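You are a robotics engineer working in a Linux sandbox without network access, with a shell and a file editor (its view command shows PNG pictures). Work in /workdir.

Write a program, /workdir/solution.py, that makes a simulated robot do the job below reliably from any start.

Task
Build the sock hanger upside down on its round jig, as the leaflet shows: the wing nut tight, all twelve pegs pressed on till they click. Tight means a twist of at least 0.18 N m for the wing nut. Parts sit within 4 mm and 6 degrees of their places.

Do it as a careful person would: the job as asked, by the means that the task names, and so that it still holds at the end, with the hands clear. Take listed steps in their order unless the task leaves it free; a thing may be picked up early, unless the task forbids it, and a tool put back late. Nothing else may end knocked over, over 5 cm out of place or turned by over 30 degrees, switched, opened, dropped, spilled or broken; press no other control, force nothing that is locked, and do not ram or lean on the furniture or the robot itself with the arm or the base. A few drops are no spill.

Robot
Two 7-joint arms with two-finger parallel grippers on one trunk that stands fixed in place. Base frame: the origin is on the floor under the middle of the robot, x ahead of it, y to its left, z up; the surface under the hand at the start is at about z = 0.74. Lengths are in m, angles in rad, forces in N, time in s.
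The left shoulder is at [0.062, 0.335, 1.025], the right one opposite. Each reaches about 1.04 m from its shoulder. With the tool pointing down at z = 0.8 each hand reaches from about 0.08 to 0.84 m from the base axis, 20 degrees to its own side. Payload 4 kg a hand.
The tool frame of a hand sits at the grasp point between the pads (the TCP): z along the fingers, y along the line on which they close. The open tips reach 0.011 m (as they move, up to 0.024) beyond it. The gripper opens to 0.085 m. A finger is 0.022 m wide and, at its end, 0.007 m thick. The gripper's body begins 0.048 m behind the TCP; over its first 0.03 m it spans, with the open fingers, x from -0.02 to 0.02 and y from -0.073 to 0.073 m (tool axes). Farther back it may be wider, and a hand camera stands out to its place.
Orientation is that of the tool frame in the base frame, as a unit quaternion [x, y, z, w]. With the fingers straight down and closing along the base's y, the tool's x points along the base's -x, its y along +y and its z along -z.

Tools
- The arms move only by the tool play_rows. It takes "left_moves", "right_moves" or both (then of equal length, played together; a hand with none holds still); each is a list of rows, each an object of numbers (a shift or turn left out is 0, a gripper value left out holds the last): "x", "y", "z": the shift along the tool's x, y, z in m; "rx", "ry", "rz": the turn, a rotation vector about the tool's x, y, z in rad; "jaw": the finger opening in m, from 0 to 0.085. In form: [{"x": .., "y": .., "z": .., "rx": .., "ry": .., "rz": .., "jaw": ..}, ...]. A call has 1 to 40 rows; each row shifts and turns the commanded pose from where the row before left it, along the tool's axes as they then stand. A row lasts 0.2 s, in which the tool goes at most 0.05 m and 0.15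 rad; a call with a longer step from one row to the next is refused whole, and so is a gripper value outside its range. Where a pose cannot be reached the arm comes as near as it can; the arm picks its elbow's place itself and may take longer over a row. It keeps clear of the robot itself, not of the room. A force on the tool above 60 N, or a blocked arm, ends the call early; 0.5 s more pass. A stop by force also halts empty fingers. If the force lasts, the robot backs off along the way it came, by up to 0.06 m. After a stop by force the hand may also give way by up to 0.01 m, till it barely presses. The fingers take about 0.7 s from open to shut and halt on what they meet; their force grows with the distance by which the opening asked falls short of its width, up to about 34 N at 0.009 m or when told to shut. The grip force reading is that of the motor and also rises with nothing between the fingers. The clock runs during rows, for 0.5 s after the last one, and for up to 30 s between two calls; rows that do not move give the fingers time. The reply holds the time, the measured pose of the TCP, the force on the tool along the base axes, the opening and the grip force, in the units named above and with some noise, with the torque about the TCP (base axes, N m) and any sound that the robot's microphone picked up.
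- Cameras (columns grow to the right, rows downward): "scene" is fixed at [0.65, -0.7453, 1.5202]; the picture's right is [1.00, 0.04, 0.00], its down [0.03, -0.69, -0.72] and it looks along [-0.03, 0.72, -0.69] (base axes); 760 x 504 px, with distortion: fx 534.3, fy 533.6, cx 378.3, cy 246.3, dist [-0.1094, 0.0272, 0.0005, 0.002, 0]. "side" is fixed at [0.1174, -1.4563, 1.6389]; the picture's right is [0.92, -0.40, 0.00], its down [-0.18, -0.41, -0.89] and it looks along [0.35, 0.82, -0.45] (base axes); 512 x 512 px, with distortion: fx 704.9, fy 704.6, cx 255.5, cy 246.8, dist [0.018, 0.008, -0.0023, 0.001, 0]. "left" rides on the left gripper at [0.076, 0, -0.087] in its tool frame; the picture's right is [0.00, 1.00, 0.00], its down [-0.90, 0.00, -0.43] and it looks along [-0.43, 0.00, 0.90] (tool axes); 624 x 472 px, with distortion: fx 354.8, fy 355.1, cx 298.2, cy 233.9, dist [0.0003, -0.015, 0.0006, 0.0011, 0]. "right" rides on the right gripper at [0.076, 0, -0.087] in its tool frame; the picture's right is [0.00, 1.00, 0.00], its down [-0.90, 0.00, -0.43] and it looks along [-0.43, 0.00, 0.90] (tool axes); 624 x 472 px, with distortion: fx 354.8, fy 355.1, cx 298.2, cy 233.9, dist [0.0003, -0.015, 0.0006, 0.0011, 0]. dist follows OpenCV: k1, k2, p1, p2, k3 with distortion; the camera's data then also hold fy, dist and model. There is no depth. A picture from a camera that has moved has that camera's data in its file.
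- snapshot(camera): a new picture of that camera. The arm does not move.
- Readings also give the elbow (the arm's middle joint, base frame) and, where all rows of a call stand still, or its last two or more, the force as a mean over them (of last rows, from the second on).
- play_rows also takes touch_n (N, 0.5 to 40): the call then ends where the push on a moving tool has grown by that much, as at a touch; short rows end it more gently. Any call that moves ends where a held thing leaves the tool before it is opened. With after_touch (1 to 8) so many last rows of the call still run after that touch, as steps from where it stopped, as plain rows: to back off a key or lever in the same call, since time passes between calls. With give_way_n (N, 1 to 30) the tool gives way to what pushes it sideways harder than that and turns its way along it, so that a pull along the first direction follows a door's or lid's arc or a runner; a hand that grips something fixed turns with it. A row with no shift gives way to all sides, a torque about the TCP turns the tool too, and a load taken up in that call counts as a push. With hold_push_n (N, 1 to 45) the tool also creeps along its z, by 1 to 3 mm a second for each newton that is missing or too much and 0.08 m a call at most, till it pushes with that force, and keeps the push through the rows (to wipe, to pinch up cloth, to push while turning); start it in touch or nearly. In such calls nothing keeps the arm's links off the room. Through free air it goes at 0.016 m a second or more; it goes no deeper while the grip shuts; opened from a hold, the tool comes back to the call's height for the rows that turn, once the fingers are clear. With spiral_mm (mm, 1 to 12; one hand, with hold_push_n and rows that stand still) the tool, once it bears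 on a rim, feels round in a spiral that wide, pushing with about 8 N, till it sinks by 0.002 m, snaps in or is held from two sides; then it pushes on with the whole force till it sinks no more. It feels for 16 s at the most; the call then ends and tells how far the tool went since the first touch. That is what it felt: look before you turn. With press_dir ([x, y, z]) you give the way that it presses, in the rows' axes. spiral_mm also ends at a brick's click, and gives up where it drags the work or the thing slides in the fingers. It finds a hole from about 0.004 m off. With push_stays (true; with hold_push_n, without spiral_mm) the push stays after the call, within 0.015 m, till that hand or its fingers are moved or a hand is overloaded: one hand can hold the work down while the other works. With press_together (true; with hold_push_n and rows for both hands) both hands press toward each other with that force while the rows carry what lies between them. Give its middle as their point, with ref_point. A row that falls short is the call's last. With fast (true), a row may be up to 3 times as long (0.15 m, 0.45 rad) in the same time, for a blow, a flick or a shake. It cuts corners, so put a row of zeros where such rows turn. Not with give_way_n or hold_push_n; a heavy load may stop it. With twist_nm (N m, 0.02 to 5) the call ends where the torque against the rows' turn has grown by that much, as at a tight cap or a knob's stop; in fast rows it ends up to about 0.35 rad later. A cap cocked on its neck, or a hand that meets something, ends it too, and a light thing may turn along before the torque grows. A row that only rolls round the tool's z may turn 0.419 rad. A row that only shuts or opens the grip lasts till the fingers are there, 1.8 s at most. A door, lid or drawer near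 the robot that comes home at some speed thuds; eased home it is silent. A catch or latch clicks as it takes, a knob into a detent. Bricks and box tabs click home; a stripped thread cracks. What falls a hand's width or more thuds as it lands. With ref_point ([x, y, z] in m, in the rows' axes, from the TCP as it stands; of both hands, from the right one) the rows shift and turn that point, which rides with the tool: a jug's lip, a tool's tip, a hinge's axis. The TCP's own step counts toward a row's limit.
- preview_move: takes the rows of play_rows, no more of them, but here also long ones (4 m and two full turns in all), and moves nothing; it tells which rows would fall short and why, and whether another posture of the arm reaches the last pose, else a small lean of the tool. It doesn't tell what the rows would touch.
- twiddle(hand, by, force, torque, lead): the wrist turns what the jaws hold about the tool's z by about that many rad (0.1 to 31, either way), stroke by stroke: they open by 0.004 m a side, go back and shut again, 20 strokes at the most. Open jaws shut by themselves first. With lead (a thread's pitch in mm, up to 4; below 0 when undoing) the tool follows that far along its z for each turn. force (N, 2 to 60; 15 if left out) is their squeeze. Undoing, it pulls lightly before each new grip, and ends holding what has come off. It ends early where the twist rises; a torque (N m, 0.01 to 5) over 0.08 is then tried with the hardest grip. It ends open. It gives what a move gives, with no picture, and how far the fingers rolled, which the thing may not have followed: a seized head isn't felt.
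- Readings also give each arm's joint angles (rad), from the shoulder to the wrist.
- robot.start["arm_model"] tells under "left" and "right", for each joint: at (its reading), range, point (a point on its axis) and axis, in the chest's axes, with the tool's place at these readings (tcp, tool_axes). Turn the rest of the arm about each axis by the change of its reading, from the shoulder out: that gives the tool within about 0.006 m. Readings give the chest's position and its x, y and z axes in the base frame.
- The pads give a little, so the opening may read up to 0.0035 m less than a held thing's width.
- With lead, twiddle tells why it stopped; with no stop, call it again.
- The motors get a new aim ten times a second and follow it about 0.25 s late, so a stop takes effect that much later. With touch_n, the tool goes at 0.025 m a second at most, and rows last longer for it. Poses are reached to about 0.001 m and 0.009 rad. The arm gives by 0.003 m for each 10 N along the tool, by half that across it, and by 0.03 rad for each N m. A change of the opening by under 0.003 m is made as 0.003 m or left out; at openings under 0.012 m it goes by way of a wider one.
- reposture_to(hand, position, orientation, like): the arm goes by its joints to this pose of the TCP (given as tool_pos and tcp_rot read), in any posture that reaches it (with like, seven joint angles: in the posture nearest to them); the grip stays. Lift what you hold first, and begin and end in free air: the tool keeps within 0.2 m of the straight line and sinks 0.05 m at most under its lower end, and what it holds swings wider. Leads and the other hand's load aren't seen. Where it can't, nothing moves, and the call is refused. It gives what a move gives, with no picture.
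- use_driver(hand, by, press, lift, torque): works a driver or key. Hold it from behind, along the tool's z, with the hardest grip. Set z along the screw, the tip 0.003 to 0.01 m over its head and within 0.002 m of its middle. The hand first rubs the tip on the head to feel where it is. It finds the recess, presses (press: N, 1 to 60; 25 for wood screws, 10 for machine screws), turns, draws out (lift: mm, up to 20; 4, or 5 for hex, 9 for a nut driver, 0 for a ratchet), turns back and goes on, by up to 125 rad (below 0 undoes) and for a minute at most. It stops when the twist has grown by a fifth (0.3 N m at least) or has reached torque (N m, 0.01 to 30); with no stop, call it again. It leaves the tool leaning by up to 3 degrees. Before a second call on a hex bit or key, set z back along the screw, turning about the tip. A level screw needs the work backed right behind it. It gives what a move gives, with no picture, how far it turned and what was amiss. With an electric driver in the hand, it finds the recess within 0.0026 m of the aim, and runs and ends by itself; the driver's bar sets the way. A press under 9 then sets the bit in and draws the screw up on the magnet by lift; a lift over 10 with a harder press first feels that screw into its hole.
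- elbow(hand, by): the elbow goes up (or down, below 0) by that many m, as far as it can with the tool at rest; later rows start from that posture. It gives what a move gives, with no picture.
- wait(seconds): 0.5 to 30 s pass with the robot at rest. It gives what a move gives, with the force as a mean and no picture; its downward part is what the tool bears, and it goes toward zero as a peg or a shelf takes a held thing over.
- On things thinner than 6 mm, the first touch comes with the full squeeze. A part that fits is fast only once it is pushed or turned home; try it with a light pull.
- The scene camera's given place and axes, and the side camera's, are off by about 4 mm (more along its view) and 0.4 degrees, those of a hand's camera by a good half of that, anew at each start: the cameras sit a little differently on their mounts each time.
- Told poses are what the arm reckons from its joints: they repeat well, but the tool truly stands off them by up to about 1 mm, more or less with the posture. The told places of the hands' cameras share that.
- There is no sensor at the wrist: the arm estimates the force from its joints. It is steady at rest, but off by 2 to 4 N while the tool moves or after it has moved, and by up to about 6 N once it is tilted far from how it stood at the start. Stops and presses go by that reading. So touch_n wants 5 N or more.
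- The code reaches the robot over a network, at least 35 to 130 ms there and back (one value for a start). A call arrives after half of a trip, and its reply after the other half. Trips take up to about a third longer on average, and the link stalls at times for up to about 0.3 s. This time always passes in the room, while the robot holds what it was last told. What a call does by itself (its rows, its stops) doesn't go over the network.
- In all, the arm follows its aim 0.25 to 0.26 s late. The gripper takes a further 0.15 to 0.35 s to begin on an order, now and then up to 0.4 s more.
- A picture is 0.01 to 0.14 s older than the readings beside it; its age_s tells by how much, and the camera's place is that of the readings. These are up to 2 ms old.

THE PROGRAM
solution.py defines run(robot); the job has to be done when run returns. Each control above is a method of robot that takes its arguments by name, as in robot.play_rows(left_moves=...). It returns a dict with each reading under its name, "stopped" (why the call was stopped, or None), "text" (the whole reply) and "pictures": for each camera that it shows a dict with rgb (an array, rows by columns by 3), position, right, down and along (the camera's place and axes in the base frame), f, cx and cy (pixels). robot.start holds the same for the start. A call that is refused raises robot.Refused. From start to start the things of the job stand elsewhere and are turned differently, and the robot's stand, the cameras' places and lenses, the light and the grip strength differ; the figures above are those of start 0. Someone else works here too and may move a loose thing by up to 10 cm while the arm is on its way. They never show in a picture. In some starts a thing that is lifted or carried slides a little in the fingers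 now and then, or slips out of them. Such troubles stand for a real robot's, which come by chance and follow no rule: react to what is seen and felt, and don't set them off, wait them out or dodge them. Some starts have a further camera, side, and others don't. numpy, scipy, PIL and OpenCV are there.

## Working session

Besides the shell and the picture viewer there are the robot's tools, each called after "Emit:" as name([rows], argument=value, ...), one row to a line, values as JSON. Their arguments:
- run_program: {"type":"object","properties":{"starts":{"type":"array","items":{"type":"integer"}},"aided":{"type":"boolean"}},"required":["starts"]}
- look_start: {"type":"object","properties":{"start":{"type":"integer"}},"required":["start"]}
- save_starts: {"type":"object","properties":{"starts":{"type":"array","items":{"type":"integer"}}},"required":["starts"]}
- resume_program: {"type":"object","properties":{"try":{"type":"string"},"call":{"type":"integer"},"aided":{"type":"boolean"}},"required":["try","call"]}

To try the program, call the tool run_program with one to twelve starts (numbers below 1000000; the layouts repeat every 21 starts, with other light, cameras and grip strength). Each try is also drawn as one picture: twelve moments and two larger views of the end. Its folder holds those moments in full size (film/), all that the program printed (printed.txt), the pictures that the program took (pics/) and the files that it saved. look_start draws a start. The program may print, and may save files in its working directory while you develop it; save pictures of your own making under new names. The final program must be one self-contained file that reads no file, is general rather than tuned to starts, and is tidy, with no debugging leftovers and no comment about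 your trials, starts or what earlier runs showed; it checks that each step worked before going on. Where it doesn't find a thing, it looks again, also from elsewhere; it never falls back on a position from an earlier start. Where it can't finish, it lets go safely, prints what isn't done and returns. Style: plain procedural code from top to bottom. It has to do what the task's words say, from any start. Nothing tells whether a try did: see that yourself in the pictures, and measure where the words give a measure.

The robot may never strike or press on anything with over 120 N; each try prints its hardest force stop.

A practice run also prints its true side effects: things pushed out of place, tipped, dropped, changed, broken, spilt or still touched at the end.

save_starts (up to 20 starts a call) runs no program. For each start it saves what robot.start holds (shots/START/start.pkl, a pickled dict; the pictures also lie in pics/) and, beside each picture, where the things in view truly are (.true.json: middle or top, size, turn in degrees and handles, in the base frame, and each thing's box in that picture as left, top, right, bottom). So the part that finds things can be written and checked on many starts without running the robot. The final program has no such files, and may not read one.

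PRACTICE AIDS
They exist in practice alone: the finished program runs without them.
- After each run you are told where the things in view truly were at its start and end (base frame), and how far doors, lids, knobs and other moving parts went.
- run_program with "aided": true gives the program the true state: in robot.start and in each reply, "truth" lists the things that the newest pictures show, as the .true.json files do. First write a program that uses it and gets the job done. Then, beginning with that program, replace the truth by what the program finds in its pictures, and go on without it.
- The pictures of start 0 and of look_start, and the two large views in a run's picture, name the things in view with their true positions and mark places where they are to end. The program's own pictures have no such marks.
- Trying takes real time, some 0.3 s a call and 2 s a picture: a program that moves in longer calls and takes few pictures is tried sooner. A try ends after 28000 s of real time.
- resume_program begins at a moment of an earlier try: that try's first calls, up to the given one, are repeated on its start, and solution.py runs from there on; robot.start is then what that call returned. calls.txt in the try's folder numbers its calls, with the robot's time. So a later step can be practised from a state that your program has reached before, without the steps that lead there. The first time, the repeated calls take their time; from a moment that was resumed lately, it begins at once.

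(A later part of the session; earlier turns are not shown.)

```bash
cd /workdir && cat src/c_vision.py src/d_motion.py
```

```text
# ---------------------------------------------------------------- fitting shapes to pictures

OUTLINE_BIAS = 0.4  # pixels by which blur and glare may move a whole outline in or out
ALL_WAYS = circle(1, corners=24)[:12]


def make_view(picture, hand):
    told = np.eye(4)
    left, _, right = np.linalg.svd(np.array([picture["right"], picture["down"], picture["along"]]).T)
    told[:3, :3], told[:3, 3] = left @ right, picture["position"]
    tool = told @ inv(MOUNT)
    rgb = cv2.GaussianBlur(np.asarray(picture["rgb"], np.float32), (0, 0), 0.6)
    return {"rgb": rgb, "tints": tints(rgb), "tool": tool, "camera": tool @ hand["mount error"] @ MOUNT,
            "focal": np.array([picture["f"], picture.get("fy", picture["f"])]), "centre": (picture["cx"], picture["cy"]),
            "dist": picture.get("dist", np.zeros(5)), "fingers": shape(finger_solids(hand["opening"]))}


def project(view, points):
    seen = apply(inv(view["camera"]), points)
    flat = np.clip(seen[..., :2] / np.maximum(seen[..., 2:], 1e-3), -1.6, 1.6)
    x, y = flat[..., 0], flat[..., 1]
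    k1, k2, p1, p2, k3 = view["dist"]
    r2 = x * x + y * y
    gain = 1 + r2 * (k1 + r2 * (k2 + r2 * k3))
    return np.stack([x * gain + 2 * p1 * x * y + p2 * (r2 + 2 * x * x),
                     y * gain + p1 * (r2 + 2 * y * y) + 2 * p2 * x * y], -1) * view["focal"] + view["centre"]


def in_picture(view, pixels, border=0):
    return ((pixels > border) & (pixels < np.array(view["rgb"].shape[1::-1]) - 1 - border)).all(-1)


def sample(image, pixels, border=cv2.BORDER_REPLICATE):
    if not pixels.size:
        return np.zeros(pixels.shape[:-1] + image.shape[2:], np.float32)
    return cv2.remap(image, pixels.astype(np.float32), None, cv2.INTER_LINEAR, borderMode=border)


def visible_edges(view, part, pose, others):
    """Points, 3 pixels apart, on the lines and the outline of a part, with the way across the edge at each."""
    body = ARM_FACES[np.argmax([pose[2, 2], pose[2, 1], -pose[2, 1]])] if part is ARM else part["body"]
    eye = apply(inv(pose), view["camera"][:3, 3])
    facing = body["planes"][:, :3] @ eye + body["planes"][:, 3] > 0
    outline = (facing[body["sides"][:, 0]] != facing[body["sides"][:, 1]]) & (part["tint"] is not None)
    pairs = np.r_[body["edges"][outline], body["marks"]]
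    outward = np.r_[body["planes"][body["sides"][outline], :3].sum(1), np.zeros((len(body["marks"]), 3))]
    pixels = project(view, apply(pose, body["corners"]))
    spans = np.minimum(length(pixels[pairs[:, 0]] - pixels[pairs[:, 1]]), 600)
    ends = np.cumsum(spans)
    at = np.arange(1.5, ends[-1], 3.0)
    which = np.searchsorted(ends, at)
    first, last = body["corners"][pairs[which, 0]], body["corners"][pairs[which, 1]]
    points = last + (first - last) * ((ends[which] - at) / spans[which])[:, None]
    distance = length(points - eye)
    across = unit(np.cross(last - first, points - eye)) * (distance / view["focal"][0])[:, None]
    across *= np.where((across * outward[which]).sum(1) < 0, -1, 1)[:, None]
    on_outline = which < outline.sum()
    free = np.isinf(np.minimum(first_hit(body, eye, points + 0.7 * across), first_hit(body, eye, points + 2.5 * across)))
    keep = np.where(on_outline, free, first_hit(body, eye, points) > 1 - MM / distance)
    for other, other_pose, same_colour in others:
        relative = inv(other_pose) @ pose
        for side in (-3, 3):
            hit = first_hit(other, apply(relative, eye), apply(relative, points[keep] + side * across[keep]))
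            keep[keep] = np.isinf(hit) if same_colour else hit > 1 - MM / distance[keep]
    where = project(view, apply(pose, points))
    normal = project(view, apply(pose, points + across)) - where
    along = unit(project(view, apply(pose, points + 1e-4 * unit(last - first))) - where)
    normal = unit(normal - along * (normal * along).sum(1, keepdims=True))
    keep &= in_picture(view, where, 4)
    return {"points": points[keep], "where": where[keep], "normal": normal[keep], "outline": on_outline[keep],
            "leeway": np.maximum(1, 0.55 * MM * view["focal"][0] / distance[keep])}


def match_edges(view, part, edges, width):
    """For each edge point, the pixel on the picture's edge that goes with it, and how much that counts."""
    steps = np.arange(-width - 2, width + 2.01, 0.5)
    normal = edges["normal"]
    line = edges["where"][:, None] + steps[None, :, None] * normal[:, None]
    profile = sum(sample(view["rgb"], line + k * normal[:, None, ::-1] * (-1, 1)) for k in (-1, 0, 1)) / 3
    slope = length(profile[:, 2:] - profile[:, :-2]) / np.sqrt(profile.mean((1, 2)) / 120 + 0.05)[:, None]
    if part["tint"]:
        tint = np.pad(sample(view["tints"][part["tint"]], line), ((0, 0), (3, 3)), "edge")
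        slope *= np.where(edges["outline"][:, None], np.clip((tint[:, :-8] - tint[:, 8:]) / 0.25, 0, 1), 1)
    middle, steps = slope[:, 1:-1], steps[2:-2]
    merit = middle / (middle + 25)
    rows = np.arange(len(normal))
    shifts = np.mgrid[-width:width + 1, -width:width + 1].reshape(2, -1).T
    shifts = shifts[length(shifts) <= width]
    votes = merit[rows, np.round((shifts @ normal.T - steps[0]) * 2).astype(int)].sum(1)
    expected = normal @ shifts[np.argmax(votes * (1 - 0.2 * (length(shifts) / width) ** 2))]
    merit *= (middle >= slope[:, :-2]) & (middle >= slope[:, 2:])
    merit *= np.exp(-0.5 * ((steps - expected[:, None]) / (1 + width / 3)) ** 2)
    best = merit.argmax(1)
    before, peak, after = (slope[rows, best + k] for k in range(3))
    offset = steps[best] + 0.25 * np.clip((before - after) / np.minimum(before - 2 * peak + after, -1e-6), -1, 1)
    weight = np.where(merit[rows, best] > 0, np.clip((peak - 4) / 12, 0, 1), 0)
    return edges["where"] + offset[:, None] * normal, weight


def fit(sights, poses_for, spread, widths, ways=ALL_WAYS):
    """Sets unknowns, expected within their spread of zero, so that modelled edges meet those in the pictures.

    Each sight is (view, part, bodies that may hide it); poses_for gives each sight's pose for the unknowns.
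    Gives the unknowns and, for each sight, the share of its edges that fit (in the worst of the ways) and their number.
    """
    x = np.zeros(len(spread))
    for width in widths:
        found = []
        for (view, part, others), pose in zip(sights, poses_for(x * spread)):
            edges = visible_edges(view, part, pose, others)
            found.append((view, edges, *match_edges(view, part, edges, width)))
        if not any(len(weight) for *_, weight in found):
            return x * spread, np.zeros(len(sights)), np.zeros(len(sights))

        def misses(unknowns):
            return np.concatenate([((project(view, apply(pose, edges["points"])) - target) * edges["normal"]).sum(1)
                                   for (view, edges, target, _), pose in zip(found, poses_for(unknowns * spread))])

        weight = np.concatenate([weight for *_, weight in found])
        miss = misses(x)
        slopes = np.stack([(misses(x + 0.01 * step) - miss) / 0.01 for step in np.eye(len(x))], 1)
        outlines = np.concatenate([edges["outline"] for _, edges, _, _ in found])
        slopes = np.c_[slopes, OUTLINE_BIAS * outlines]
        trust = weight
        for scale in np.geomspace(width, max(0.35, width / 8), 8):
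            change = -np.linalg.solve(slopes.T @ (slopes * trust[:, None]) + np.eye(len(x) + 1),
                                      slopes.T @ (trust * miss) + np.r_[x, 0])
            trust = weight / (1 + ((miss + slopes @ change) / scale) ** 2)
        x = x + change[:-1]
    leeway = np.concatenate([edges["leeway"] for _, edges, _, _ in found])
    counts = np.array([len(weight) for *_, weight in found])
    good = np.split(weight * (np.abs(miss + slopes @ change) < leeway), np.cumsum(counts)[:-1])
    facing = [(edges["normal"] @ ways.T) ** 2 for _, edges, _, _ in found]
    shares = [((fits @ faces + 1.5 * fits.sum() / (len(fits) + 6)) / (faces.sum(0) + 1.5)).min() for fits, faces in zip(good, facing)]
    return x * spread, np.array(shares), counts


def best_fit(result):
    return result[1]


def locate(views, part, pose, spread, others=(), pivot=None, widths=(10, 6, 3, 2, 2), ways=ALL_WAYS):
    """Refines a part's pose; spread is in mm and degrees about the pivot. Also gives the share of edges that fit."""
    pivot = frame(apply(pose, part.get("middle", (0, 0, 0)))) if pivot is None else pivot

    def poses_for(x):
        return [pivot @ frame(x[:3] * MM, x[3:] * DEG) @ inv(pivot) @ pose] * len(views)

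    sights = [(view, part, [(view["fingers"], view["tool"], False), *others]) for view in views]
    x, shares, counts = fit(sights, poses_for, np.array(spread, float), widths, ways)
    return poses_for(x)[0], np.average(shares, weights=counts + 1)


# ---------------------------------------------------------------- searching pictures for parts

CELL = 2 * MM


def paint(image, outlines, value):
    for corners in outlines:
        cv2.fillConvexPoly(image, cv2.convexHull(np.round(corners * 16).astype(np.int32)), value, cv2.LINE_8, 4)
    return image


def footprint(body, pose, size):
    """The body seen from straight above, less its hole, on a grid of 2 * size + 1 cells a side."""
    def cells(points):
        return (apply(pose, points)[:, :2] / CELL + size) * 4 + 1.5

    image = paint(np.zeros((8 * size + 4,) * 2, np.float32), [cells(solid) for solid in body["solids"]], 1)
    if len(body["marks"]) > 2 and is_upright(pose):
        paint(image, [cells(body["corners"][body["marks"][:, 0]])], 0)
    return cv2.resize(image, None, fx=0.25, fy=0.25, interpolation=cv2.INTER_AREA)


def likely_places(view, part, rest, floor, screens):
    """Poses, best first, in which the part's footprint matches its colour; it lies as rest says, on this floor."""
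    free = np.ones(view["rgb"].shape[:2], np.float32)
    for body, pose in [(view["fingers"], view["tool"]), *screens]:
        paint(free, [project(view, apply(pose, solid)) for solid in body["solids"]], 0)
    free = cv2.erode(free, np.ones((5, 5), np.uint8))
    eye, axis = view["camera"][:3, 3], view["camera"][:3, 2]
    half = min(0.36, 1.1 * (eye[2] - floor) + 0.04)
    steps = np.arange(-half, half, CELL)
    grid = np.stack([*np.meshgrid(steps, steps), 0 * np.outer(steps, steps)], -1)
    grid += eye + axis * (floor - eye[2]) / min(axis[2], -0.7) * (1, 1, 0) + UP * (floor - eye[2])
    corners = apply(rest, part["body"]["corners"])
    height = np.ptp(corners[:, 2])
    layers = [project(view, grid + UP * z) for z in np.arange(7 * MM, max(height - 0.015, 8 * MM), 0.02)]
    known = np.min([sample(free, layer, cv2.BORDER_CONSTANT) for layer in layers], 0)
    tint = np.min([sample(view["tints"][part["tint"]], layer) for layer in layers], 0)
    tint -= tint.mean()
    centred = frame(-np.r_[apply(rest, part["middle"])[:2], corners[:, 2].min()]) @ rest
    size = int(length(apply(centred, part["body"]["corners"])[:, :2]).max() / CELL) + 5
    best, best_turn = np.zeros_like(tint), np.zeros_like(tint)
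    period = part["period"] if is_upright(rest) else 2 * np.pi
    for turn in np.arange(0, period - 1e-6, 5 * DEG if size > 25 else 15 * DEG):
        inside = footprint(part["body"], spin(turn) @ centred, size)
        window = cv2.dilate(inside, cv2.getStructuringElement(cv2.MORPH_ELLIPSE, (9, 9)))
        count, total, squares, covered, on_part = (
            cv2.filter2D(image, -1, kernel, borderType=cv2.BORDER_CONSTANT)
            for image, kernel in ((known, window), (known * tint, window), (known * tint * tint, window),
                                  (known, inside), (known * tint, inside)))
        count = np.maximum(count, 1)
        variance = np.maximum(covered - covered ** 2 / count, 1) * (np.abs(squares - total ** 2 / count) + 0.03 * count)
        match = (on_part - covered * total / count) / np.sqrt(variance) * np.clip(covered / inside.sum() / 0.7, 0, 1)
        best_turn = np.where(match > best, turn, best_turn)
        best = np.maximum(best, match)
    peaks = np.argwhere((best == cv2.dilate(best, np.ones((11, 11), np.uint8))) & (best > 0.45))
    return [frame(grid[i, j]) @ spin(best_turn[i, j]) @ centred for i, j in sorted(peaks, key=lambda p: -best[tuple(p)])]


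def search(view, part, rest, floor, screens):
    """Poses in which the view may show a whole part of this kind, lying as rest says on this floor."""
    middle, others = frame(part["middle"]), [(body, pose, False) for body, pose in screens]
    if part is ARM:
        tries = [frame((slide, 0, 0)) for slide in (-7 * MM, 0, 7 * MM)]
    elif part is PEG and is_upright(rest):
        tries = [spin(turn * DEG) for turn in range(0, 180, 30)]
    else:
        tries = [np.eye(4)]
    found = []
    for place in likely_places(view, part, rest, floor, screens)[:20]:
        fits = [locate([view], part, place @ middle @ change @ inv(middle), (3, 3, 0.3, 0.2, 0.2, 10), others,
                       widths=(5, 3, 2, 2)) for change in tries]
        found.append(max(fits, key=best_fit)[0])
    return [pose for pose in found if in_picture(view, project(view, apply(pose, part["body"]["corners"]))).all()]


# ---------------------------------------------------------------- moving a hand

DOWNWARD = np.diag([-1.0, 1.0, -1.0, 1.0])
WRIST = (0, 0, -0.3095)
UPPER_ARM, FOREARM = 0.42, 0.3145
SHORT_REACH, EASY_REACH, FULL_REACH = 0.28, 0.724, 0.7315
LEFTMOST_WRIST, LEFTMOST_ELBOW = 0.63, 0.56  # a wall runs along the table's left edge


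class Stuck(Exception):
    """The job cannot go on."""


def hand_pose(position, yaw, pitch=0.0):
    """Fingers down, the camera looking along yaw; a positive pitch leans the wrist to the camera's side."""
    return frame(position, (0, 0, yaw)) @ frame(rotvec=(0, -pitch, 0)) @ DOWNWARD


def split(pose):
    """A tool pose as six numbers that blend well: position, lean about x and y, and yaw."""
    lean = unit(np.cross(UP, -pose[:3, 2])) * np.arccos(np.clip(-pose[2, 2], -1, 1))
    return np.r_[pose[:3, 3], lean[:2], yaw_of(frame(rotvec=-lean) @ pose @ DOWNWARD)]


def join(numbers):
    return frame(numbers[:3], (*numbers[3:5], 0)) @ spin(numbers[5]) @ DOWNWARD


def blend(start, goal, turn=None, step=0.04):
    """Poses from start to goal, a row apart; turn is the change of yaw, the short way if left out."""
    first, last = split(start), split(goal)
    last[5] = nearest_turn(last[5], first[5] + (turn or 0))
    change = last - first
    count = int(max(length(change[:3]) / step, (length(change[3:5]) + abs(change[5])) / 0.14)) + 1
    return [join(first + change * k / count) for k in range(1, count + 1)]


def stretch(hand, pose):
    return length(apply(pose, WRIST) - hand["shoulder"])


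def bearing(hand, pose):
    return azimuth(apply(pose, WRIST) - hand["shoulder"])


def outward_lean(hand, pose):
    """The angle by which the wrist leans away from the shoulder; below zero, the fingers point away from it."""
    return np.arcsin(-pose[:3, 2] @ level_way(bearing(hand, pose)))


def elbow_for(hand, pose):
    """About where the elbow goes: the arm bends in the plane in which the tool leans."""
    out = apply(pose, WRIST) - hand["shoulder"]
    along = min((UPPER_ARM ** 2 - FOREARM ** 2 + out @ out) / (2 * length(out)), UPPER_ARM)
    aside = np.sqrt(UPPER_ARM ** 2 - along ** 2)
    return hand["shoulder"] + along * unit(out) + aside * unit(np.cross(np.cross(pose[:3, 2], out), out))


def within_reach(hand, pose):
    """The pose, shifted level as far as it takes to keep the wrist off the wall and where the arm can bring it."""
    wrist = apply(pose, WRIST)
    out = np.minimum(wrist, (np.inf, LEFTMOST_WRIST, np.inf)) - hand["shoulder"]
    span = np.clip(length(out[:2]), *np.sqrt(np.maximum(np.square([SHORT_REACH, FULL_REACH]) - out[2] ** 2, 0.04)))
    return frame((hand["shoulder"] + span * level_way(azimuth(out)) - wrist) * (1, 1, 0)) @ pose


def take_readings(job, reply):
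    for name in ("left", "right"):
        job[name].update(pose=frame(reply[name + "_tool_pos"], Rotation.from_quat(reply[name + "_tcp_rot"]).as_rotvec()),
                         opening=reply[name + "_opening"], joints=np.array(reply[name + "_joint angles"]),
                         force=np.array(reply[name + "_force"]), elbow=np.array(reply[name + "_elbow"]))
    job["heard"] += "".join(line for line in reply.get("text", "").splitlines() if line.startswith("heard"))
    return reply


def play(job, hand, rows, **options):
    for start in range(0, len(rows), 40):
        reply = take_readings(job, job["robot"].play_rows(**{hand["name"] + "_moves": rows[start:start + 40]}, **options))
        if reply["stopped"]:
            break
    return reply


def rows_through(start, poses, step=0.045):
    rows = []
    for goal in poses:
        for pose in blend(start, goal, step=step):
            change = inv(start) @ pose
            rows.append(dict(zip(("x", "y", "z", "rx", "ry", "rz"), np.r_[change[:3, 3], rotvec_of(change)].tolist())))
            start = pose
    return rows


def move(job, hand, *poses, jaw=None, step=0.045, **options):
    """Takes the tool through the poses and lets it come to rest."""
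    rows = rows_through(hand["pose"], poses, step) + [{"x": 0.0}] * 2
    if jaw is not None:
        rows[0]["jaw"] = jaw
    return play(job, hand, rows, **options)


def set_jaw(job, hand, opening):
    return play(job, hand, [{"jaw": opening}])


def wound_yaw(hand):
    """The tool's yaw, with whole turns counted as the last joint is wound."""
    return nearest_turn(split(hand["pose"])[5], bearing(hand, hand["pose"]) + np.pi + hand["roll sense"] * hand["joints"][6])


def roll(job, hand, angle, step=0.4, **options):
    """Turns the tool about its own axis, clockwise as seen from above."""
    count = int(abs(angle) / step) + 1
    return play(job, hand, [{"rz": angle / count}] * count + [{"x": 0.0}], **options)


def carry_lift(job, pose, load):
    """How far the tool has to rise for the fingers and their load to pass over everything."""
    points = [(x, y, 0.025) for x in (-0.012, 0.012) for y in (-0.05, 0.05)] + [(0.1, 0, -0.08)]
    if load:
        points = np.r_[points, apply(inv(load["grasp"]), load["part"]["body"]["corners"])]
    return max(0.0, job["ceiling"] - apply(pose, points)[:, 2].min())


def way_across(job, hand, goal):
    """Poses over everything, from above the hand to above the goal, turning the way that the last joint's range allows."""
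    turn = nearest_turn(split(goal)[5], bearing(hand, goal) + np.pi) - wound_yaw(hand)
    start, end = (raised(pose, carry_lift(job, pose, hand["load"])) for pose in (hand["pose"], goal))
    return [within_reach(hand, raised(pose, carry_lift(job, pose, hand["load"]))) for pose in [start] + blend(start, end, turn)]


def pose_at(job, hand, joints):
    """The tool's pose at these joint angles."""
    model, pose = hand["model"], frame(job["robot"].start["chest position"])
    for point, axis, change in zip(model["point"], model["axis"], joints - model["at"]):
        pose = pose @ frame(point, change * np.array(axis)) @ inv(frame(point))
    return pose @ frame(model["tcp"], rotvec_of(np.transpose(model["tool_axes"])))


def turn_wrist_back(job, hand):
    """Where the wrist has flipped over, lifts the hand and takes the arm back to its first posture. False if it has not."""
    if hand["joints"][5] > -0.6:
        return False
    move(job, hand, within_reach(hand, raised(hand["pose"], carry_lift(job, hand["pose"], hand["load"]) + 0.05)))
    for joints in np.linspace(hand["joints"] * (1, 0.7, 1, 1, 1, 1, 0.9), hand["model"]["at"][:6] + [0], 8):
        pose = pose_at(job, hand, joints)
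        with contextlib.suppress(job["robot"].Refused):
            take_readings(job, job["robot"].reposture_to(hand=hand["name"], position=pose[:3, 3].tolist(), like=joints.tolist(),
                                                         orientation=Rotation.from_matrix(pose[:3, :3]).as_quat().tolist()))
    return True


def keep_elbow_up(job, hand):
    """Raises the elbow where it has drifted outward, toward the room."""
    outward = np.sign(hand["shoulder"][1]) * level_way(bearing(hand, hand["pose"]) + 90 * DEG)
    if (hand["elbow"] - hand["shoulder"]) @ outward > 0.13:
        with contextlib.suppress(job["robot"].Refused):
            take_readings(job, job["robot"].elbow(hand=hand["name"], by=0.2))


def travel(job, hand, goal, jaw):
    """Takes the empty hand up, across and down to the goal."""
    keep_elbow_up(job, hand)
    move(job, hand, *way_across(job, hand, goal), within_reach(hand, goal), jaw=jaw)
    if turn_wrist_back(job, hand):
        move(job, hand, *way_across(job, hand, goal), within_reach(hand, goal))


def park(job, hand):
    travel(job, hand, hand_pose(hand["shoulder"] * (1, 1.2, 1) + (0.36, 0, 0.03), np.pi), OPEN)


def change_hands(job):
    """Parks the hand that is at work and gives the work to the other one."""
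    park(job, job["hand"])
    job["hand"] = job["left"] if job["hand"] is job["right"] else job["right"]


def look(job, hand):
    view = make_view(job["robot"].snapshot(camera=hand["name"])["pictures"][hand["name"]], hand)
    hand["pose"] = view["tool"]
    return view


def look_from(job, hand, target, distance, swing=0.0, pitch=-22 * DEG, lean=0.0):
    """A picture with the target in the part of the view that the fingers leave free; lean takes it from the side."""
    pose = hand_pose(target, azimuth(hand["shoulder"] - target) + swing, pitch) @ frame(rotvec=(lean, 0, 0))
    travel(job, hand, pose @ frame(-MOUNT[:3, 3] - distance * np.array([-0.24, 0, 0.97])), OPEN)
    return look(job, hand)
```

```bash
cd /workdir && cat tmp/t82.py; cat src/z_debug.py; cat build.py; cat tmp/b130.py; ls runs | tail -30
```

```text
exec(open('/workdir/tmp/u_base.py').read())
from PIL import Image
run='056_start154'
def pic(i):
    f=glob.glob(f'/workdir/runs/{run}/pics/{i:03d}_*.png')[0]
    c=json.load(open(f[:-3]+'json')); c['rgb']=np.array(Image.open(f).convert('RGB')); return c
ids=sorted(int(f.split('/')[-1].split('_')[0]) for f in glob.glob(f'/workdir/runs/{run}/pics/*_left.png'))[1:]
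job,arms=make_job(inner=0,outer=0); hand=job['left']; hand['opening']=0.085
it=iter(ids)
def look_from(*a,**k): return make_view(pic(next(it)),hand)
job=dict(job,built=[]); del job['hub']; find_hub(job,hand); print(p6(job['hub']))
hand['opening']=0.0128
_l=locate
def locate(views,part,pose,spread,others=(),pivot=None,**k):
    o,s=_l(views,part,pose,spread,others,pivot,**k)
    print('   ',p6(inv(pivot)@o@inv(views[0]['tool']@inv(G))@pivot).round(1),round(s,2)); return o,s
hold=fitting_grasps(ARM)[0]; G=hold['grasp']; ims=[]
for seq in ((53,),(76,),(100,102,104,113)):
    hand['load']=dict(hold,part=ARM)
    for i in seq:
        print(i); v=make_view(pic(i),hand); v['raw']=pic(i)['rgb']
        def look(job,hand): hand['pose']=v['tool']; return v
        sight(job,hand); print('  ->',p6(v['tool']@inv(hand['load']['grasp'])).round(1))
        if i in (76,100): ims.append(overlay(v,[(ARM,v['tool']@inv(hand['load']['grasp']),[])],size=700,pad=30))
        if i==100: ims.append(overlay(v,[(ARM,v['tool']@inv(G),[])],size=700,pad=30))
Image.fromarray(np.concatenate([im[:690] for im in ims],1)).save('/workdir/tmp/s154b.png')


# ================================================================ debug only
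import pickle, sys, io, time as _time, traceback, base64
np.set_printoptions(precision=1, suppress=True, linewidth=200)
_LIMIT = 6000; _T0 = _time.time(); _LOG = open('log.txt', 'w'); _T = {'views': [], 'fits': [], 'calls': 0, 'depth': 0}
def log(*a): print('%4d' % _T['calls'], *a, file=_LOG, flush=True)
def p6(T): return np.r_[T[:3, 3] / MM, Rotation.from_matrix(T[:3, :3]).as_euler('ZYX') / DEG]
def t6(T): return p6(T @ DOWNWARD) * [1, 1, 1, 1, -1, 1]
_CONST = {k: v for k, v in list(globals().items()) if isinstance(v, dict) and k.isupper() and not k.startswith('_')}
_CONST.update({k + '.body': v['body'] for k, v in list(_CONST.items()) if 'body' in v})
class _P(pickle.Pickler):
    def persistent_id(self, o):
        if isinstance(o, _Proxy): return 'robot'
        if isinstance(o, dict):
            for k, v in _CONST.items():
                if v is o: return k
def _load(f, robot=None):
    class U(pickle.Unpickler):
        def persistent_load(self, k): return robot if k == 'robot' else _CONST[k]
    return U(f).load()
class _Proxy:
    def __init__(s, r): s._r = r; s.start = r.start; s.Refused = r.Refused
    def __getattr__(s, n):
        f = getattr(s._r, n)
        def g(**k):
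            assert _time.time() - _T0 < _LIMIT, 'dev limit'
            _T['calls'] += 1
            try: r = f(**k)
            except s.Refused as e: log('REFUSED', n, str(e)[:300]); raise
            _T['last'] = r
            if n not in ('snapshot', 'preview_move'):
                hs = [h for h in ('left', 'right') if h + '_moves' in k or k.get('hand') == h] or ['right']; h = hs[0]
                known = ('time', 'chest', 'left_', 'right_', 'stopped')
                extra = [l for l in r['text'].split('\n') if not l.startswith(known) and 'joints allow' not in l]
                T = frame(r[h + '_tool_pos'], Rotation.from_quat(r[h + '_tcp_rot']).as_rotvec())
                log('   ', n[:4], h[0], len(k.get(h + '_moves', [])), t6(T), 'F', r[h + '_force'], 'Mz', r[h + '_moment'][2], 'w %.1f' % (r[h + '_opening'] / MM), 'j7', r[h + '_joint angles'][6],
                    't', r['time'], 'W%d' % (_time.time() - _T0), 'q%.1f/%.1f/%.1f' % tuple(r[h + '_joint angles'][i] for i in (2, 4, 5)), 'E%.2f/%.2f/%.2f' % tuple(r[h + '_elbow']), {a: b for a, b in k.items() if 'moves' not in a} or '', r['stopped'] or '', extra or '')
            return r
        return g
_make_view = make_view
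def make_view(picture, hand):
    v = _make_view(picture, hand); v['id'] = len(_T['views'])
    _T['views'].append((dict(picture), hand['mount error'], hand['opening'], _T['calls'])); return v
_locate = locate
def locate(views, part, pose, spread, others=(), pivot=None, **k):
    out, share = _locate(views, part, pose, spread, others, pivot, **k)
    if not _T['depth']:
        _T['fits'].append(dict(views=[v['id'] for v in views], part=part, pose=pose, spread=spread, others=others, pivot=pivot, k=k, out=out, share=share))
        ref = pivot if pivot is not None else frame(pose[:3, 3])
        log('  fit#%d v%d' % (len(_T['fits']) - 1, views[0]['id']), part['name'], 'held' if pivot is not None else '', p6(out), 'd', p6(inv(ref) @ out @ inv(pose) @ ref), 'share %.2f' % share)
    return out, share
def _wrap(name, quiet=False, after=None):
    if name not in globals(): return
    f = globals()[name]
    def g(*a, **k):
        if not quiet: log('>', name, *[x.get('name') or x.get('part', {}).get('name', '') for x in a if isinstance(x, dict) and 'robot' not in x])
        _T['depth'] += quiet
        try: r = f(*a, **k)
        finally: _T['depth'] -= quiet
        if after: after(r, *a)
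        return r
    globals()[name] = g
def _save(job, tag):
    _P(open('job_%04d_%s.pkl' % (_T['calls'], tag), 'wb')).dump(job)
def _loose(job): return [(t['part']['name'][0] + ('' if is_upright(t['pose']) else '/%d' % (np.arccos(t['pose'][2, 2]) / DEG)), *np.round(np.r_[middle_of(t)[:2] / MM, bottom_of(t) / MM, p6(t['pose'])[3]]).astype(int).tolist(), round(float(t.get('merit',0)), 2)) for t in job['loose']]
_wrap('search', True); _wrap('scan', True, lambda r, job, views, part, th: log('  scan v%d' % views[0]['id'], part['name'], th, 'missing', missing(job, part), 'W%d' % (_time.time() - _T0)))
_wrap('find_hub', True, lambda r, job, hand: (log('hub', p6(job['hub']), 'mount', p6(hand['mount error'])), _save(job, 'hub')))
_wrap('hunt', False, lambda r, job, hand, part: (log('loose', [t for t in _loose(job) if t[0][0] == part['name'][0]]), _save(job, 'hunt')))
_wrap('survey', False, lambda r, job, *a: (log('loose', [t for t in _loose(job) if t[0][0] in [p['name'][0] for p in a[1]]]), _save(job, 'survey')))
_wrap('fetch', False, lambda r, job, *a: _save(job, 'fetch'))
_wrap('note_loss', False, lambda r, job, *a: print('loss', _T['calls'], end='; '))
_wrap('follow_hub', True, lambda r, job, view, *a: log('  hub v%d' % view['id'], p6(job['hub'])[[0, 1, 3]], np.array([yaw_of(t['play']) / DEG for t in built(job, ARM)]), 's', ''.join('%d' % min(9, s * 10) for s in r)))
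_wrap('press', True, lambda r, job, hand, place, f: log('  pressed', np.array(off_place(job, hand, place)) / (MM, MM, DEG), '%.1f' % (off_place(job, hand, place)[1] / MM), job['heard']))
_wrap('line_up', False, lambda r, job, hand, place, h: log('  lined', r, np.array(off_place(job, hand, place)) / (MM, MM, DEG) if hand['load'] else ''))
_wrap('is_in_place', False, lambda r, *a: log('  in place', r))
for _n in ('pick_up', 'put_down', 'give_back', 'let_go', 'drag', 'press_on', 'change_hands', 'look_over', 'nudge', 'straighten_pegs'): _wrap(_n)
for _n in ('fill', 'straighten_arms'): _wrap(_n, False, lambda r, job, *a, n=_n: _save(job, n))
_run = run
def _finish():
    _P(open('trace.pkl', 'wb')).dump({'views': _T['views'], 'fits': _T['fits']})
def _resume(robot, blob, calls):
    job = _load(io.BytesIO(base64.b64decode(blob)), robot); _T['calls'] = calls
    for t in job['loose']: t.setdefault('merit', t.get('share'))
    for h in ('left', 'right'): job[h].setdefault('model', _MODEL[h])
    robot.start.setdefault('chest position', [0, 0, 1.025])
    if 'left_tool_pos' in robot.start: take_readings(job, robot.start)
    return job
def run(robot):
    try: (_body if '_body' in globals() else _run)(_Proxy(robot))
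    except Exception: log(traceback.format_exc()); print(traceback.format_exc().splitlines()[-1][:100])
    finally: _finish()
"""build.py [final] | [job.pkl body.py]"""
import sys,glob,base64,re
src=''.join(open(f).read() for f in sorted(glob.glob('/workdir/src/[a-y]_*.py')))
a=sys.argv[1:]
if a!=['final']:
    src+=open('/workdir/src/z_debug.py').read()
    if a and a[0].endswith('.py'): src+=open(a[0]).read()
    elif a:
        f=glob.glob(a[0])[0]; n=int(re.search(r'job_(\d+)',f).group(1)); print('resume at call',n)
        body=''.join('    '+l for l in open(a[1]))
        import pickle; src+='_MODEL='+repr(pickle.load(open('/workdir/shots/0/start.pkl','rb'))['arm_model'])
        src+=f"\ndef _body(robot):\n    job=_resume(robot,{base64.b64encode(open(f,'rb').read())!r},{n}); left,right=job['left'],job['right']\n{body}\n"
open('/workdir/solution.py','w').write(src)
compile(src,'solution.py','exec')
_MODEL={'left': {'at': [0.3742, 0.14207, -0.29985, 1.37288, 0.04119, 1.63171, 2.47453], 'range': [[-3.05433, 3.05433], [-2.19911, 2.19911], [-3.05433, 3.05433], [0.03491, 2.53073], [-3.05433, 3.05433], [-2.04204, 2.04204], [-3.05433, 3.05433]], 'point': [[0.06, 0.33, -0.1284], [0.062, 0.335, 0.0], [0.092, 0.33, 0.2083], [0.1158, 0.3142, 0.4168], [0.2751, 0.1802, 0.43], [0.3579, 0.1146, 0.4365], [0.3579, 0.1142, 0.2691]], 'axis': [[0.0, 0.0, -1.0], [0.3655, 0.9308, 0.0], [0.1318, -0.0518, 0.9899], [0.6214, 0.7824, -0.0418], [0.7832, -0.6187, 0.0619], [0.6199, 0.7847, -0.0007], [0.0003, -0.0012, -1.0]], 'slides': [False, False, False, False, False, False, False], 'tcp': [0.3579, 0.1141, 0.127], 'tool_axes': [[-1.0, 0.0015, -0.0003], [0.0015, 1.0, -0.0012], [0.0003, -0.0012, -1.0]]}, 'right': {'at': [-0.2145, 0.46199, -0.7758, 1.35368, 0.31992, 1.45316, 2.59635], 'range':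 [[-3.05433, 3.05433], [-2.19911, 2.19911], [-3.05433, 3.05433], [0.03491, 2.53073], [-3.05433, 3.05433], [-2.04204, 2.04204], [-3.05433, 3.05433]], 'point': [[0.06, -0.33, -0.1284], [0.0589, -0.3353, 0.0], [0.1491, -0.3614, 0.1883], [0.2378, -0.3761, 0.3786], [0.4119, -0.2635, 0.3561], [0.5017, -0.2088, 0.3436], [0.5016, -0.2087, 0.1761]], 'axis': [[0.0, 0.0, 1.0], [0.2129, 0.9771, 0.0], [-0.4355, 0.0949, -0.8952], [-0.4605, 0.831, 0.3121], [-0.8491, -0.5149, 0.1179], [-0.5185, 0.8551, -0.0002], [0.0003, 0.0004, 1.0]], 'slides': [False, False, False, False, False, False, False], 'tcp': [0.5015, -0.2088, 0.0341], 'tool_axes': [[-1.0, 0.0002, 0.0003], [0.0002, 1.0, -0.0004], [-0.0003, -0.0004, -1.0]]}}
def _truth(robot):
    r=robot.snapshot(camera='scene')
    t=r.get('truth'); t=t['things'] if isinstance(t,dict) else t
    log('TRUTH',[(x['name'][-3:],round(x['centre'][0]*1000),round(x['centre'][1]*1000),x['yaw']) for x in t or []])
def _body(robot):
    robot.start['arm_model']=_MODEL; robot.start.setdefault('chest position',[0,0,1.025])
    job=new_job(robot); job['hand']=hand=job['right']
    hand['mount error']=frame(np.array((0.27,0.28,-1.41))*MM,np.array((-0.12,0.05,0.07))*DEG)
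    job['hub']=frame((0.6853,0.0007,0.82319))@spin(28*DEG); job['table']=0.7407
    arms=[new_place(ARM, spin(k*60*DEG)@frame((PIN_RADIUS,0,0))) for k in range(6)]
    job['built']=arms+[new_place(COVER, frame(ARM_HEIGHT*UP)),new_place(NUT, frame(NUT_SEAT*UP))]
    job['built']+=[new_place(PEG, frame((s,0,ARM_HEIGHT)),a) for s in STUDS for a in arms]
    job['ceiling']=job['hub'][2,3]+ARM_HEIGHT+PEG_HEIGHT+0.008
    look_over(job,hand); _truth(robot); _save(job,'before')
    straighten_pegs(job,hand); _truth(robot)
    for k,peg in enumerate(built(job,PEG)):
        log('NUDGE',k); nudge(job,hand,where(job,peg)@spin((8 if k%2 else -8)*DEG),fitting_grasps(PEG))
    _truth(robot)
    straighten_pegs(job,hand); _truth(robot)
    park(job,job['hand'])
051_start134
051_start135
051_start136
051_start137
051_start138
051_start139
051_start140
051_start141
051_start142
051_start143
051_start144
051_start145
052_start139
053_start139
054_start139
055_start139
056_start146
056_start147
056_start148
056_start149
056_start150
056_start151
056_start152
056_start153
056_start154
056_start155
056_start156
056_start157
057_start154
058_start154
```

```bash
cd /workdir && cat src/a_base.py src/b_models.py
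```

```text
"""Builds the sock hanger on its jig: six arms, the cover, the wing nut, then the inner and the outer pegs.

Every part is found in the hand cameras' pictures by fitting its shape to the edges seen there.
Poses are 4 x 4 matrices in the base frame; lengths are in m, except that shapes are drawn in mm.
"""
import contextlib
import functools
import itertools

import cv2
import numpy as np
from scipy.ndimage import minimum_filter1d
from scipy.spatial.transform import Rotation

MM = 0.001
DEG = np.pi / 180
UP = np.array([0.0, 0.0, 1.0])


# ---------------------------------------------------------------- frames

def frame(position=(0, 0, 0), rotvec=(0, 0, 0)):
    pose = np.eye(4)
    pose[:3, :3] = cv2.Rodrigues(np.array(rotvec, float))[0]
    pose[:3, 3] = position
    return pose


def spin(angle):
    return frame(rotvec=(0, 0, angle))


def raised(pose, height):
    return frame(height * UP) @ pose


def inv(pose):
    back = np.eye(4)
    back[:3, :3] = pose[:3, :3].T
    back[:3, 3] = -pose[:3, :3].T @ pose[:3, 3]
    return back


def apply(pose, points):
    return np.asarray(points, float) @ pose[:3, :3].T + pose[:3, 3]


def rotvec_of(pose):
    return Rotation.from_matrix(pose[:3, :3]).as_rotvec()


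def length(vectors):
    return np.linalg.norm(vectors, axis=-1)


def unit(vectors):
    return vectors / np.maximum(length(vectors), 1e-12)[..., None]


def azimuth(vector):
    return np.arctan2(vector[1], vector[0])


def level_way(angle):
    return np.array([np.cos(angle), np.sin(angle), 0.0])


def yaw_of(pose):
    return azimuth(pose[:3, 0])


def is_upright(pose, within=18 * DEG):
    return pose[2, 2] > np.cos(within)


def without(items, item):
    return [other for other in items if other is not item]


def nearest_turn(angle, wanted, period=2 * np.pi):
    return angle + period * np.round((wanted - angle) / period)


# ---------------------------------------------------------------- shapes

def circle(radius, x=0.0, y=0.0, corners=16):
    angles = 2 * np.pi * np.arange(corners) / corners
    return np.stack([x + radius * np.cos(angles), y + radius * np.sin(angles)], 1)


def turned(outline, angle):
    return np.array(outline, float) @ spin(angle)[:2, :2].T


def loop(outline, z):
    return [(x, y, z) for x, y in list(outline) + [outline[0]]]


def prism(outline, low, high, top=None):
    return np.array([loop(outline, low)[:-1], loop(outline if top is None else top, high)[:-1]], float)


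def box(x0, x1, y0, y1, low, high):
    return prism([(x0, y0), (x1, y0), (x1, y1), (x0, y1)], low, high)


def plate(profile, half_thickness, side=1):
    """A flat solid drawn in the x-z plane, mirrored in x where side is -1."""
    return prism(profile, -half_thickness, half_thickness)[..., [0, 2, 1]] * (side, 1, 1)


def shape(solids=(), lines=()):
    """A body made of convex solids (two rings of corners each) and of lines that show on it."""
    corners, edges, sides, planes, starts, marks = [], [], [], [], [], []
    for solid in solids:
        count, first, face = solid.shape[1], len(corners), len(planes)
        low, high = solid * MM
        normals = np.r_[np.cross(np.roll(low, -1, 0) - high, np.roll(high, -1, 0) - low),
                        [np.cross(ring, np.roll(ring, -1, 0)).sum(0) for ring in (low, high)]]
        anchors = np.r_[low, low[:1], high[:1]]
        normals = unit(normals * np.sign(((anchors - solid.mean((0, 1)) * MM) * normals).sum(1))[:, None])
        starts.append(face)
        planes += list(np.c_[normals, -(normals * anchors).sum(1)])
        corners += list(low) + list(high)
        for i in range(count):
            j = (i + 1) % count
            edges += [(first + i, first + j), (first + count + i, first + count + j), (first + j, first + count + j)]
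            sides += [(face + i, face + count), (face + i, face + count + 1), (face + i, face + j)]
    dots = [np.linspace(corners[a], corners[b], int(length(corners[a] - corners[b]) / (6 * MM)) + 2) for a, b in edges]
    dots += [solid.mean((0, 1))[None] * MM for solid in solids]
    for line in lines:
        marks += [(len(corners) + i, len(corners) + i + 1) for i in range(len(line) - 1)]
        corners += list(np.array(line, float) * MM)
    return {"solids": [solid.reshape(-1, 3) * MM for solid in solids], "corners": np.array(corners),
            "edges": np.array(edges, int).reshape(-1, 2), "sides": np.array(sides, int).reshape(-1, 2),
            "planes": np.array(planes).reshape(-1, 4), "starts": np.array(starts, int),
            "marks": np.array(marks, int).reshape(-1, 2),
            "dots": np.unique(np.concatenate(dots + [np.zeros((0, 3))]).round(5), axis=0)}


def first_hit(body, eye, points):
    """Where the rays from the eye to the points first meet the body, as a share of their length."""
    if not body["solids"] or not len(points):
        return np.full(len(points), np.inf)
    normals = body["planes"][:, :3]
    rate = (points - eye) @ normals.T
    share = -(normals @ eye + body["planes"][:, 3]) / np.where(np.abs(rate) < 1e-12, 1e-12, rate)
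    enter = np.maximum.reduceat(np.where(rate <= -1e-12, share, 0), body["starts"], axis=1)
    leave = np.minimum.reduceat(np.where(rate > -1e-12, share, np.inf), body["starts"], axis=1)
    return np.where(enter < leave, enter, np.inf).min(1)


def gap_between(body, pose, other, other_pose, enough=0.02):
    """The free space between two bodies, counted up to enough; below zero where they overlap."""
    gap = enough
    for solid, dots, relative in ((body, other["dots"], inv(pose) @ other_pose),
                                  (other, body["dots"], inv(other_pose) @ pose)):
        dots = apply(relative, dots)
        dots = dots[((dots > solid["corners"].min(0) - enough) & (dots < solid["corners"].max(0) + enough)).all(1)]
        if len(dots):
            heights = dots @ solid["planes"][:, :3].T + solid["planes"][:, 3]
            gap = min(gap, np.maximum.reduceat(heights, solid["starts"], axis=1).min())
    return gap


# ---------------------------------------------------------------- the hanger's parts and the jig

JIG_HEIGHT = 82.5 * MM
JIG_RADIUS = 154 * MM
PIN_RADIUS = 21 * MM
BOLT_TOP = 34.9 * MM
ARM_HEIGHT = 11 * MM
STUD_TOP = 20.2 * MM
STUDS = (63.5 * MM, 116 * MM)
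COVER_HEIGHT = 9.2 * MM
PEG_HEIGHT = 68 * MM
BOARD_HEIGHT = 10.5 * MM


def hub_shape():
    block = [(28.35, -6.8), (37.3, -12.4), (39.4, 0), (37.3, 12.4), (28.35, 6.8)]
    blocks = [turned(block, (30 + 60 * k) * DEG) for k in range(6)]
    pins = circle(PIN_RADIUS / MM, corners=6)
    solids = [prism(outline, 0, 7.46) for outline in blocks]
    solids += [prism(circle(3, *pin, corners=8), 0, 9.9) for pin in pins] + [prism(circle(4), 0, 33.9)]
    lines = [loop(outline, 7.46) for outline in blocks] + [loop(circle(2.13, *pin, corners=12), 10.9) for pin in pins]
    return shape(solids, lines + [loop(circle(3.06, corners=12), 34.9)])


def jig_shape():
    """The round top, with one of its three legs toward the robot."""
    legs = circle(-121, corners=3)
    return shape([prism(circle(JIG_RADIUS / MM, corners=48), -13, 0)]
                 + [prism(circle(14, *leg, corners=8), -79, -13) for leg in legs]
                 + [prism(circle(28, *leg, corners=12), -82.5, -79) for leg in legs])


def arm_shapes():
    """The whole arm; then its top and its two flanks alone, as only the face that is up stands out in a picture."""
    def studs(radius):
        return [prism(circle(radius, x / MM, corners=12), 10.7, 19.9) for x in STUDS]

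    return ([shape([prism(circle(7.05), low, 10.7), box(5.5, 129.7, -6.27, 6.27, low, 10.7), *studs(2.8)], [loop(circle(3.6), 10.3)])
             for low in (0, 10)]
            + [shape([box(-4.5, 129.7, side * 5.5, side * 6.27, 0.2, 10.7), *studs(2.3)]) for side in (1, -1)])


def peg_shape():
    solids = [prism(circle(6.63), 0, 10.5), box(-2, 2, -4.7, 4.7, 10.5, 38)]
    lever = [[(8.6, 13.2), (11, 13.6), (7.4, 38.3), (2, 38.3)], [(0, 38.3), (7.4, 38.3), (7.2, 55.3), (0, 55.3)],
             [(0, 55.3), (7.2, 55.3), (3.7, 66.7), (2.9, 67.9), (0, 64.3)]]
    lips = [[(side * 3.1, -5.3, 67.9), (side * 3.1, 5.3, 67.9)] for side in (-1, 1)]
    return shape(solids + [plate(profile, 5.8, side) for profile in lever for side in (-1, 1)], lips)


def nut_shape():
    wing = [(7, 2.4), (16.2, 5.6), (21.8, 14.1), (20.3, 21.8), (14.1, 21.8), (7, 12.8)]
    solids = [prism(circle(8.1, corners=24), 0, 12.4, circle(8.8, corners=24))]
    return shape(solids + [plate(wing, 2.24, side) for side in (-1, 1)], [loop(circle(4.3), 11.7)])


def cover_shape():
    return shape([prism(circle(26.5, corners=48), 0, 9.2)], [loop(circle(4.5), 8.5)])


def excess(more, less, low, high):
    return np.clip(((more - less) / (more + less + 20) - low) / (high - low), 0, 1)


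def tints(rgb):
    """For each colour of part, a picture that is about 1 higher on such a part than beside it."""
    red, green, blue = np.moveaxis(rgb, 2, 0)
    return {"red": excess(red, green + np.maximum(green - blue, 0), 0.04, 0.28), "blue": excess(blue, red, 0.08, 0.35),
            "yellow": excess(green, blue, 0.15, 0.6), "white": np.log(rgb.min(2) + 10) / 0.4}


def lying(tip, roll):
    return frame(rotvec=(tip * DEG, 0, 0)) @ spin(roll * DEG)


# Of each kind of part: "period" is the turn after which it looks the same, "turns" are the ways in which it may sit
# in its place, and "rests" those in which it may lie about. "grips" are points (mm) to move it by. A fallen one is
# stood up by its "pinch" (point, width) and rights itself from a tilt of "slack" degrees.
ARM_BODY, *ARM_FACES = arm_shapes()
HUB = {"name": "hub", "body": hub_shape(), "tint": None}
HUB_DISC = {"name": "hub", "body": shape([prism(circle(41, corners=48), 0, 6)]), "tint": "blue", "period": 6 * DEG,
            "middle": (0, 0, 3 * MM)}
ARM = {"name": "arm", "count": 6, "body": ARM_BODY, "tint": "white", "middle": (61 * MM, 0, 5.5 * MM),
       "period": 360 * DEG, "turns": [0], "rests": [np.eye(4), lying(90, 0), lying(-90, 0)],
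       "grips": [(48, 0, 6), (84, 0, 6), (63.5, 0, 18)], "pinch": ((63.5, 0, 23), 0.0056), "slack": 35}
COVER = {"name": "cover", "count": 1, "body": cover_shape(), "tint": "blue", "middle": (0, 0, 4.6 * MM),
         "period": 6 * DEG, "turns": range(0, 360, 30), "rests": [np.eye(4)],
         "grips": [(0, 0, 4.6)], "pinch": ((0, 0, 4.6), 0.053), "slack": 40}
NUT = {"name": "wing nut", "count": 1, "body": nut_shape(), "tint": "yellow", "middle": (0, 0, 9 * MM),
       "period": 180 * DEG, "turns": range(0, 360, 15),
       "rests": [np.eye(4), lying(87, 17), lying(87, -17), lying(108, 0), lying(180, 0)],
       "grips": [(0, 0, 7), (20, 0, 18), (-20, 0, 18)], "pinch": ((0, 0, 16), 0.0425), "slack": 12}
PEG = {"name": "peg", "count": 12, "body": peg_shape(), "tint": "red", "middle": (0, 0, 34 * MM),
       "period": 180 * DEG, "turns": [0, 180], "rests": [np.eye(4), lying(91, 0), lying(95, 90)],
       "grips": [(0, 0, 48), (0, 0, 30), (0, 0, 62), (0, 0, 5)], "pinch": ((0, 0, 48), 0.014), "slack": 0}
JIG = jig_shape()
BOARD_PATCH = shape([box(-30, 30, -30, 30, -10.5, -4), prism(circle(2.6, corners=8), -4, 9)])


# ---------------------------------------------------------------- the hands

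OPEN = 0.085
MOUNT = frame((0.0755, 0, -0.0872), (0, -25.5 * DEG, 0)) @ spin(90 * DEG)


def tip_length(opening):
    """How far the finger tips reach beyond the TCP; they swing on links."""
    return np.sqrt(0.05715 ** 2 - (opening / 2 - 0.0055) ** 2) - 0.03275


def finger_solids(opening):
    inner, tip = opening / 2 / MM, tip_length(opening) / MM
    links = [(inner + 3, tip - 38), (inner + 14, tip - 37), (inner + 33, tip - 44), (68, -70), (7, -84)]
    links = np.array([[(side * (14.5 + 0.085 * (tip - 37 - z)), y, z) for y, z in links] for side in (-1, 1)])
    finger = [box(-11, 11, inner, inner + 7, tip - 38, tip), box(-9, 9, inner + 7, inner + 13.5, tip - 40, tip - 6), links]
    palm = plate([(-20, -48), (20, -48), (43, -85), (-43, -85)], 16)[..., [1, 0, 2]]
    return [solid * (1, side, 1) for solid in finger for side in (-1, 1)] + [palm]


@functools.lru_cache(maxsize=None)
def hand_shape(opening):
    camera = plate([(35, -127), (77, -116), (99, -106), (89, -83), (64, -93), (35, -115)], 16)
    return shape(finger_solids(opening) + [camera, box(-20, 20, -68, 68, -100, -70), box(-57, -30, -20, 20, -122, -84),
                                           prism(circle(40, corners=12), -190, -100), box(30, 80, -48, 48, -172, -138),
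                                           prism(circle(48, corners=12), -355, -190)])


def pads_shape():
    """The edges of the two wide open pads, as the hand's own camera sees them."""
    lines, tip, root = [], 10.8, -26.6
    for side in (-1, 1):
        face, seam, back = side * 42.55, side * 44.05, side * 49.15
        lines += [[(11, back, tip - 3), (11, back, root + 1)], [(11, seam, tip - 3), (11, seam, root + 1)],
                  [(11, back - 0.7 * side, root), (11, seam + 0.7 * side, root)],
                  [(-11, face, tip - 4), (-11, face, root + 1)], [(8, face, tip), (-8, face, tip)],
                  [(-11, face + 0.4 * side, root), (-11, face + 2.5 * side, root)],
                  [(10.5, back - side, tip - 2.8), (10.5, face + side, tip - 2.8)]]
    return shape(lines=lines)


PADS = {"name": "pads", "body": pads_shape(), "tint": None}
```

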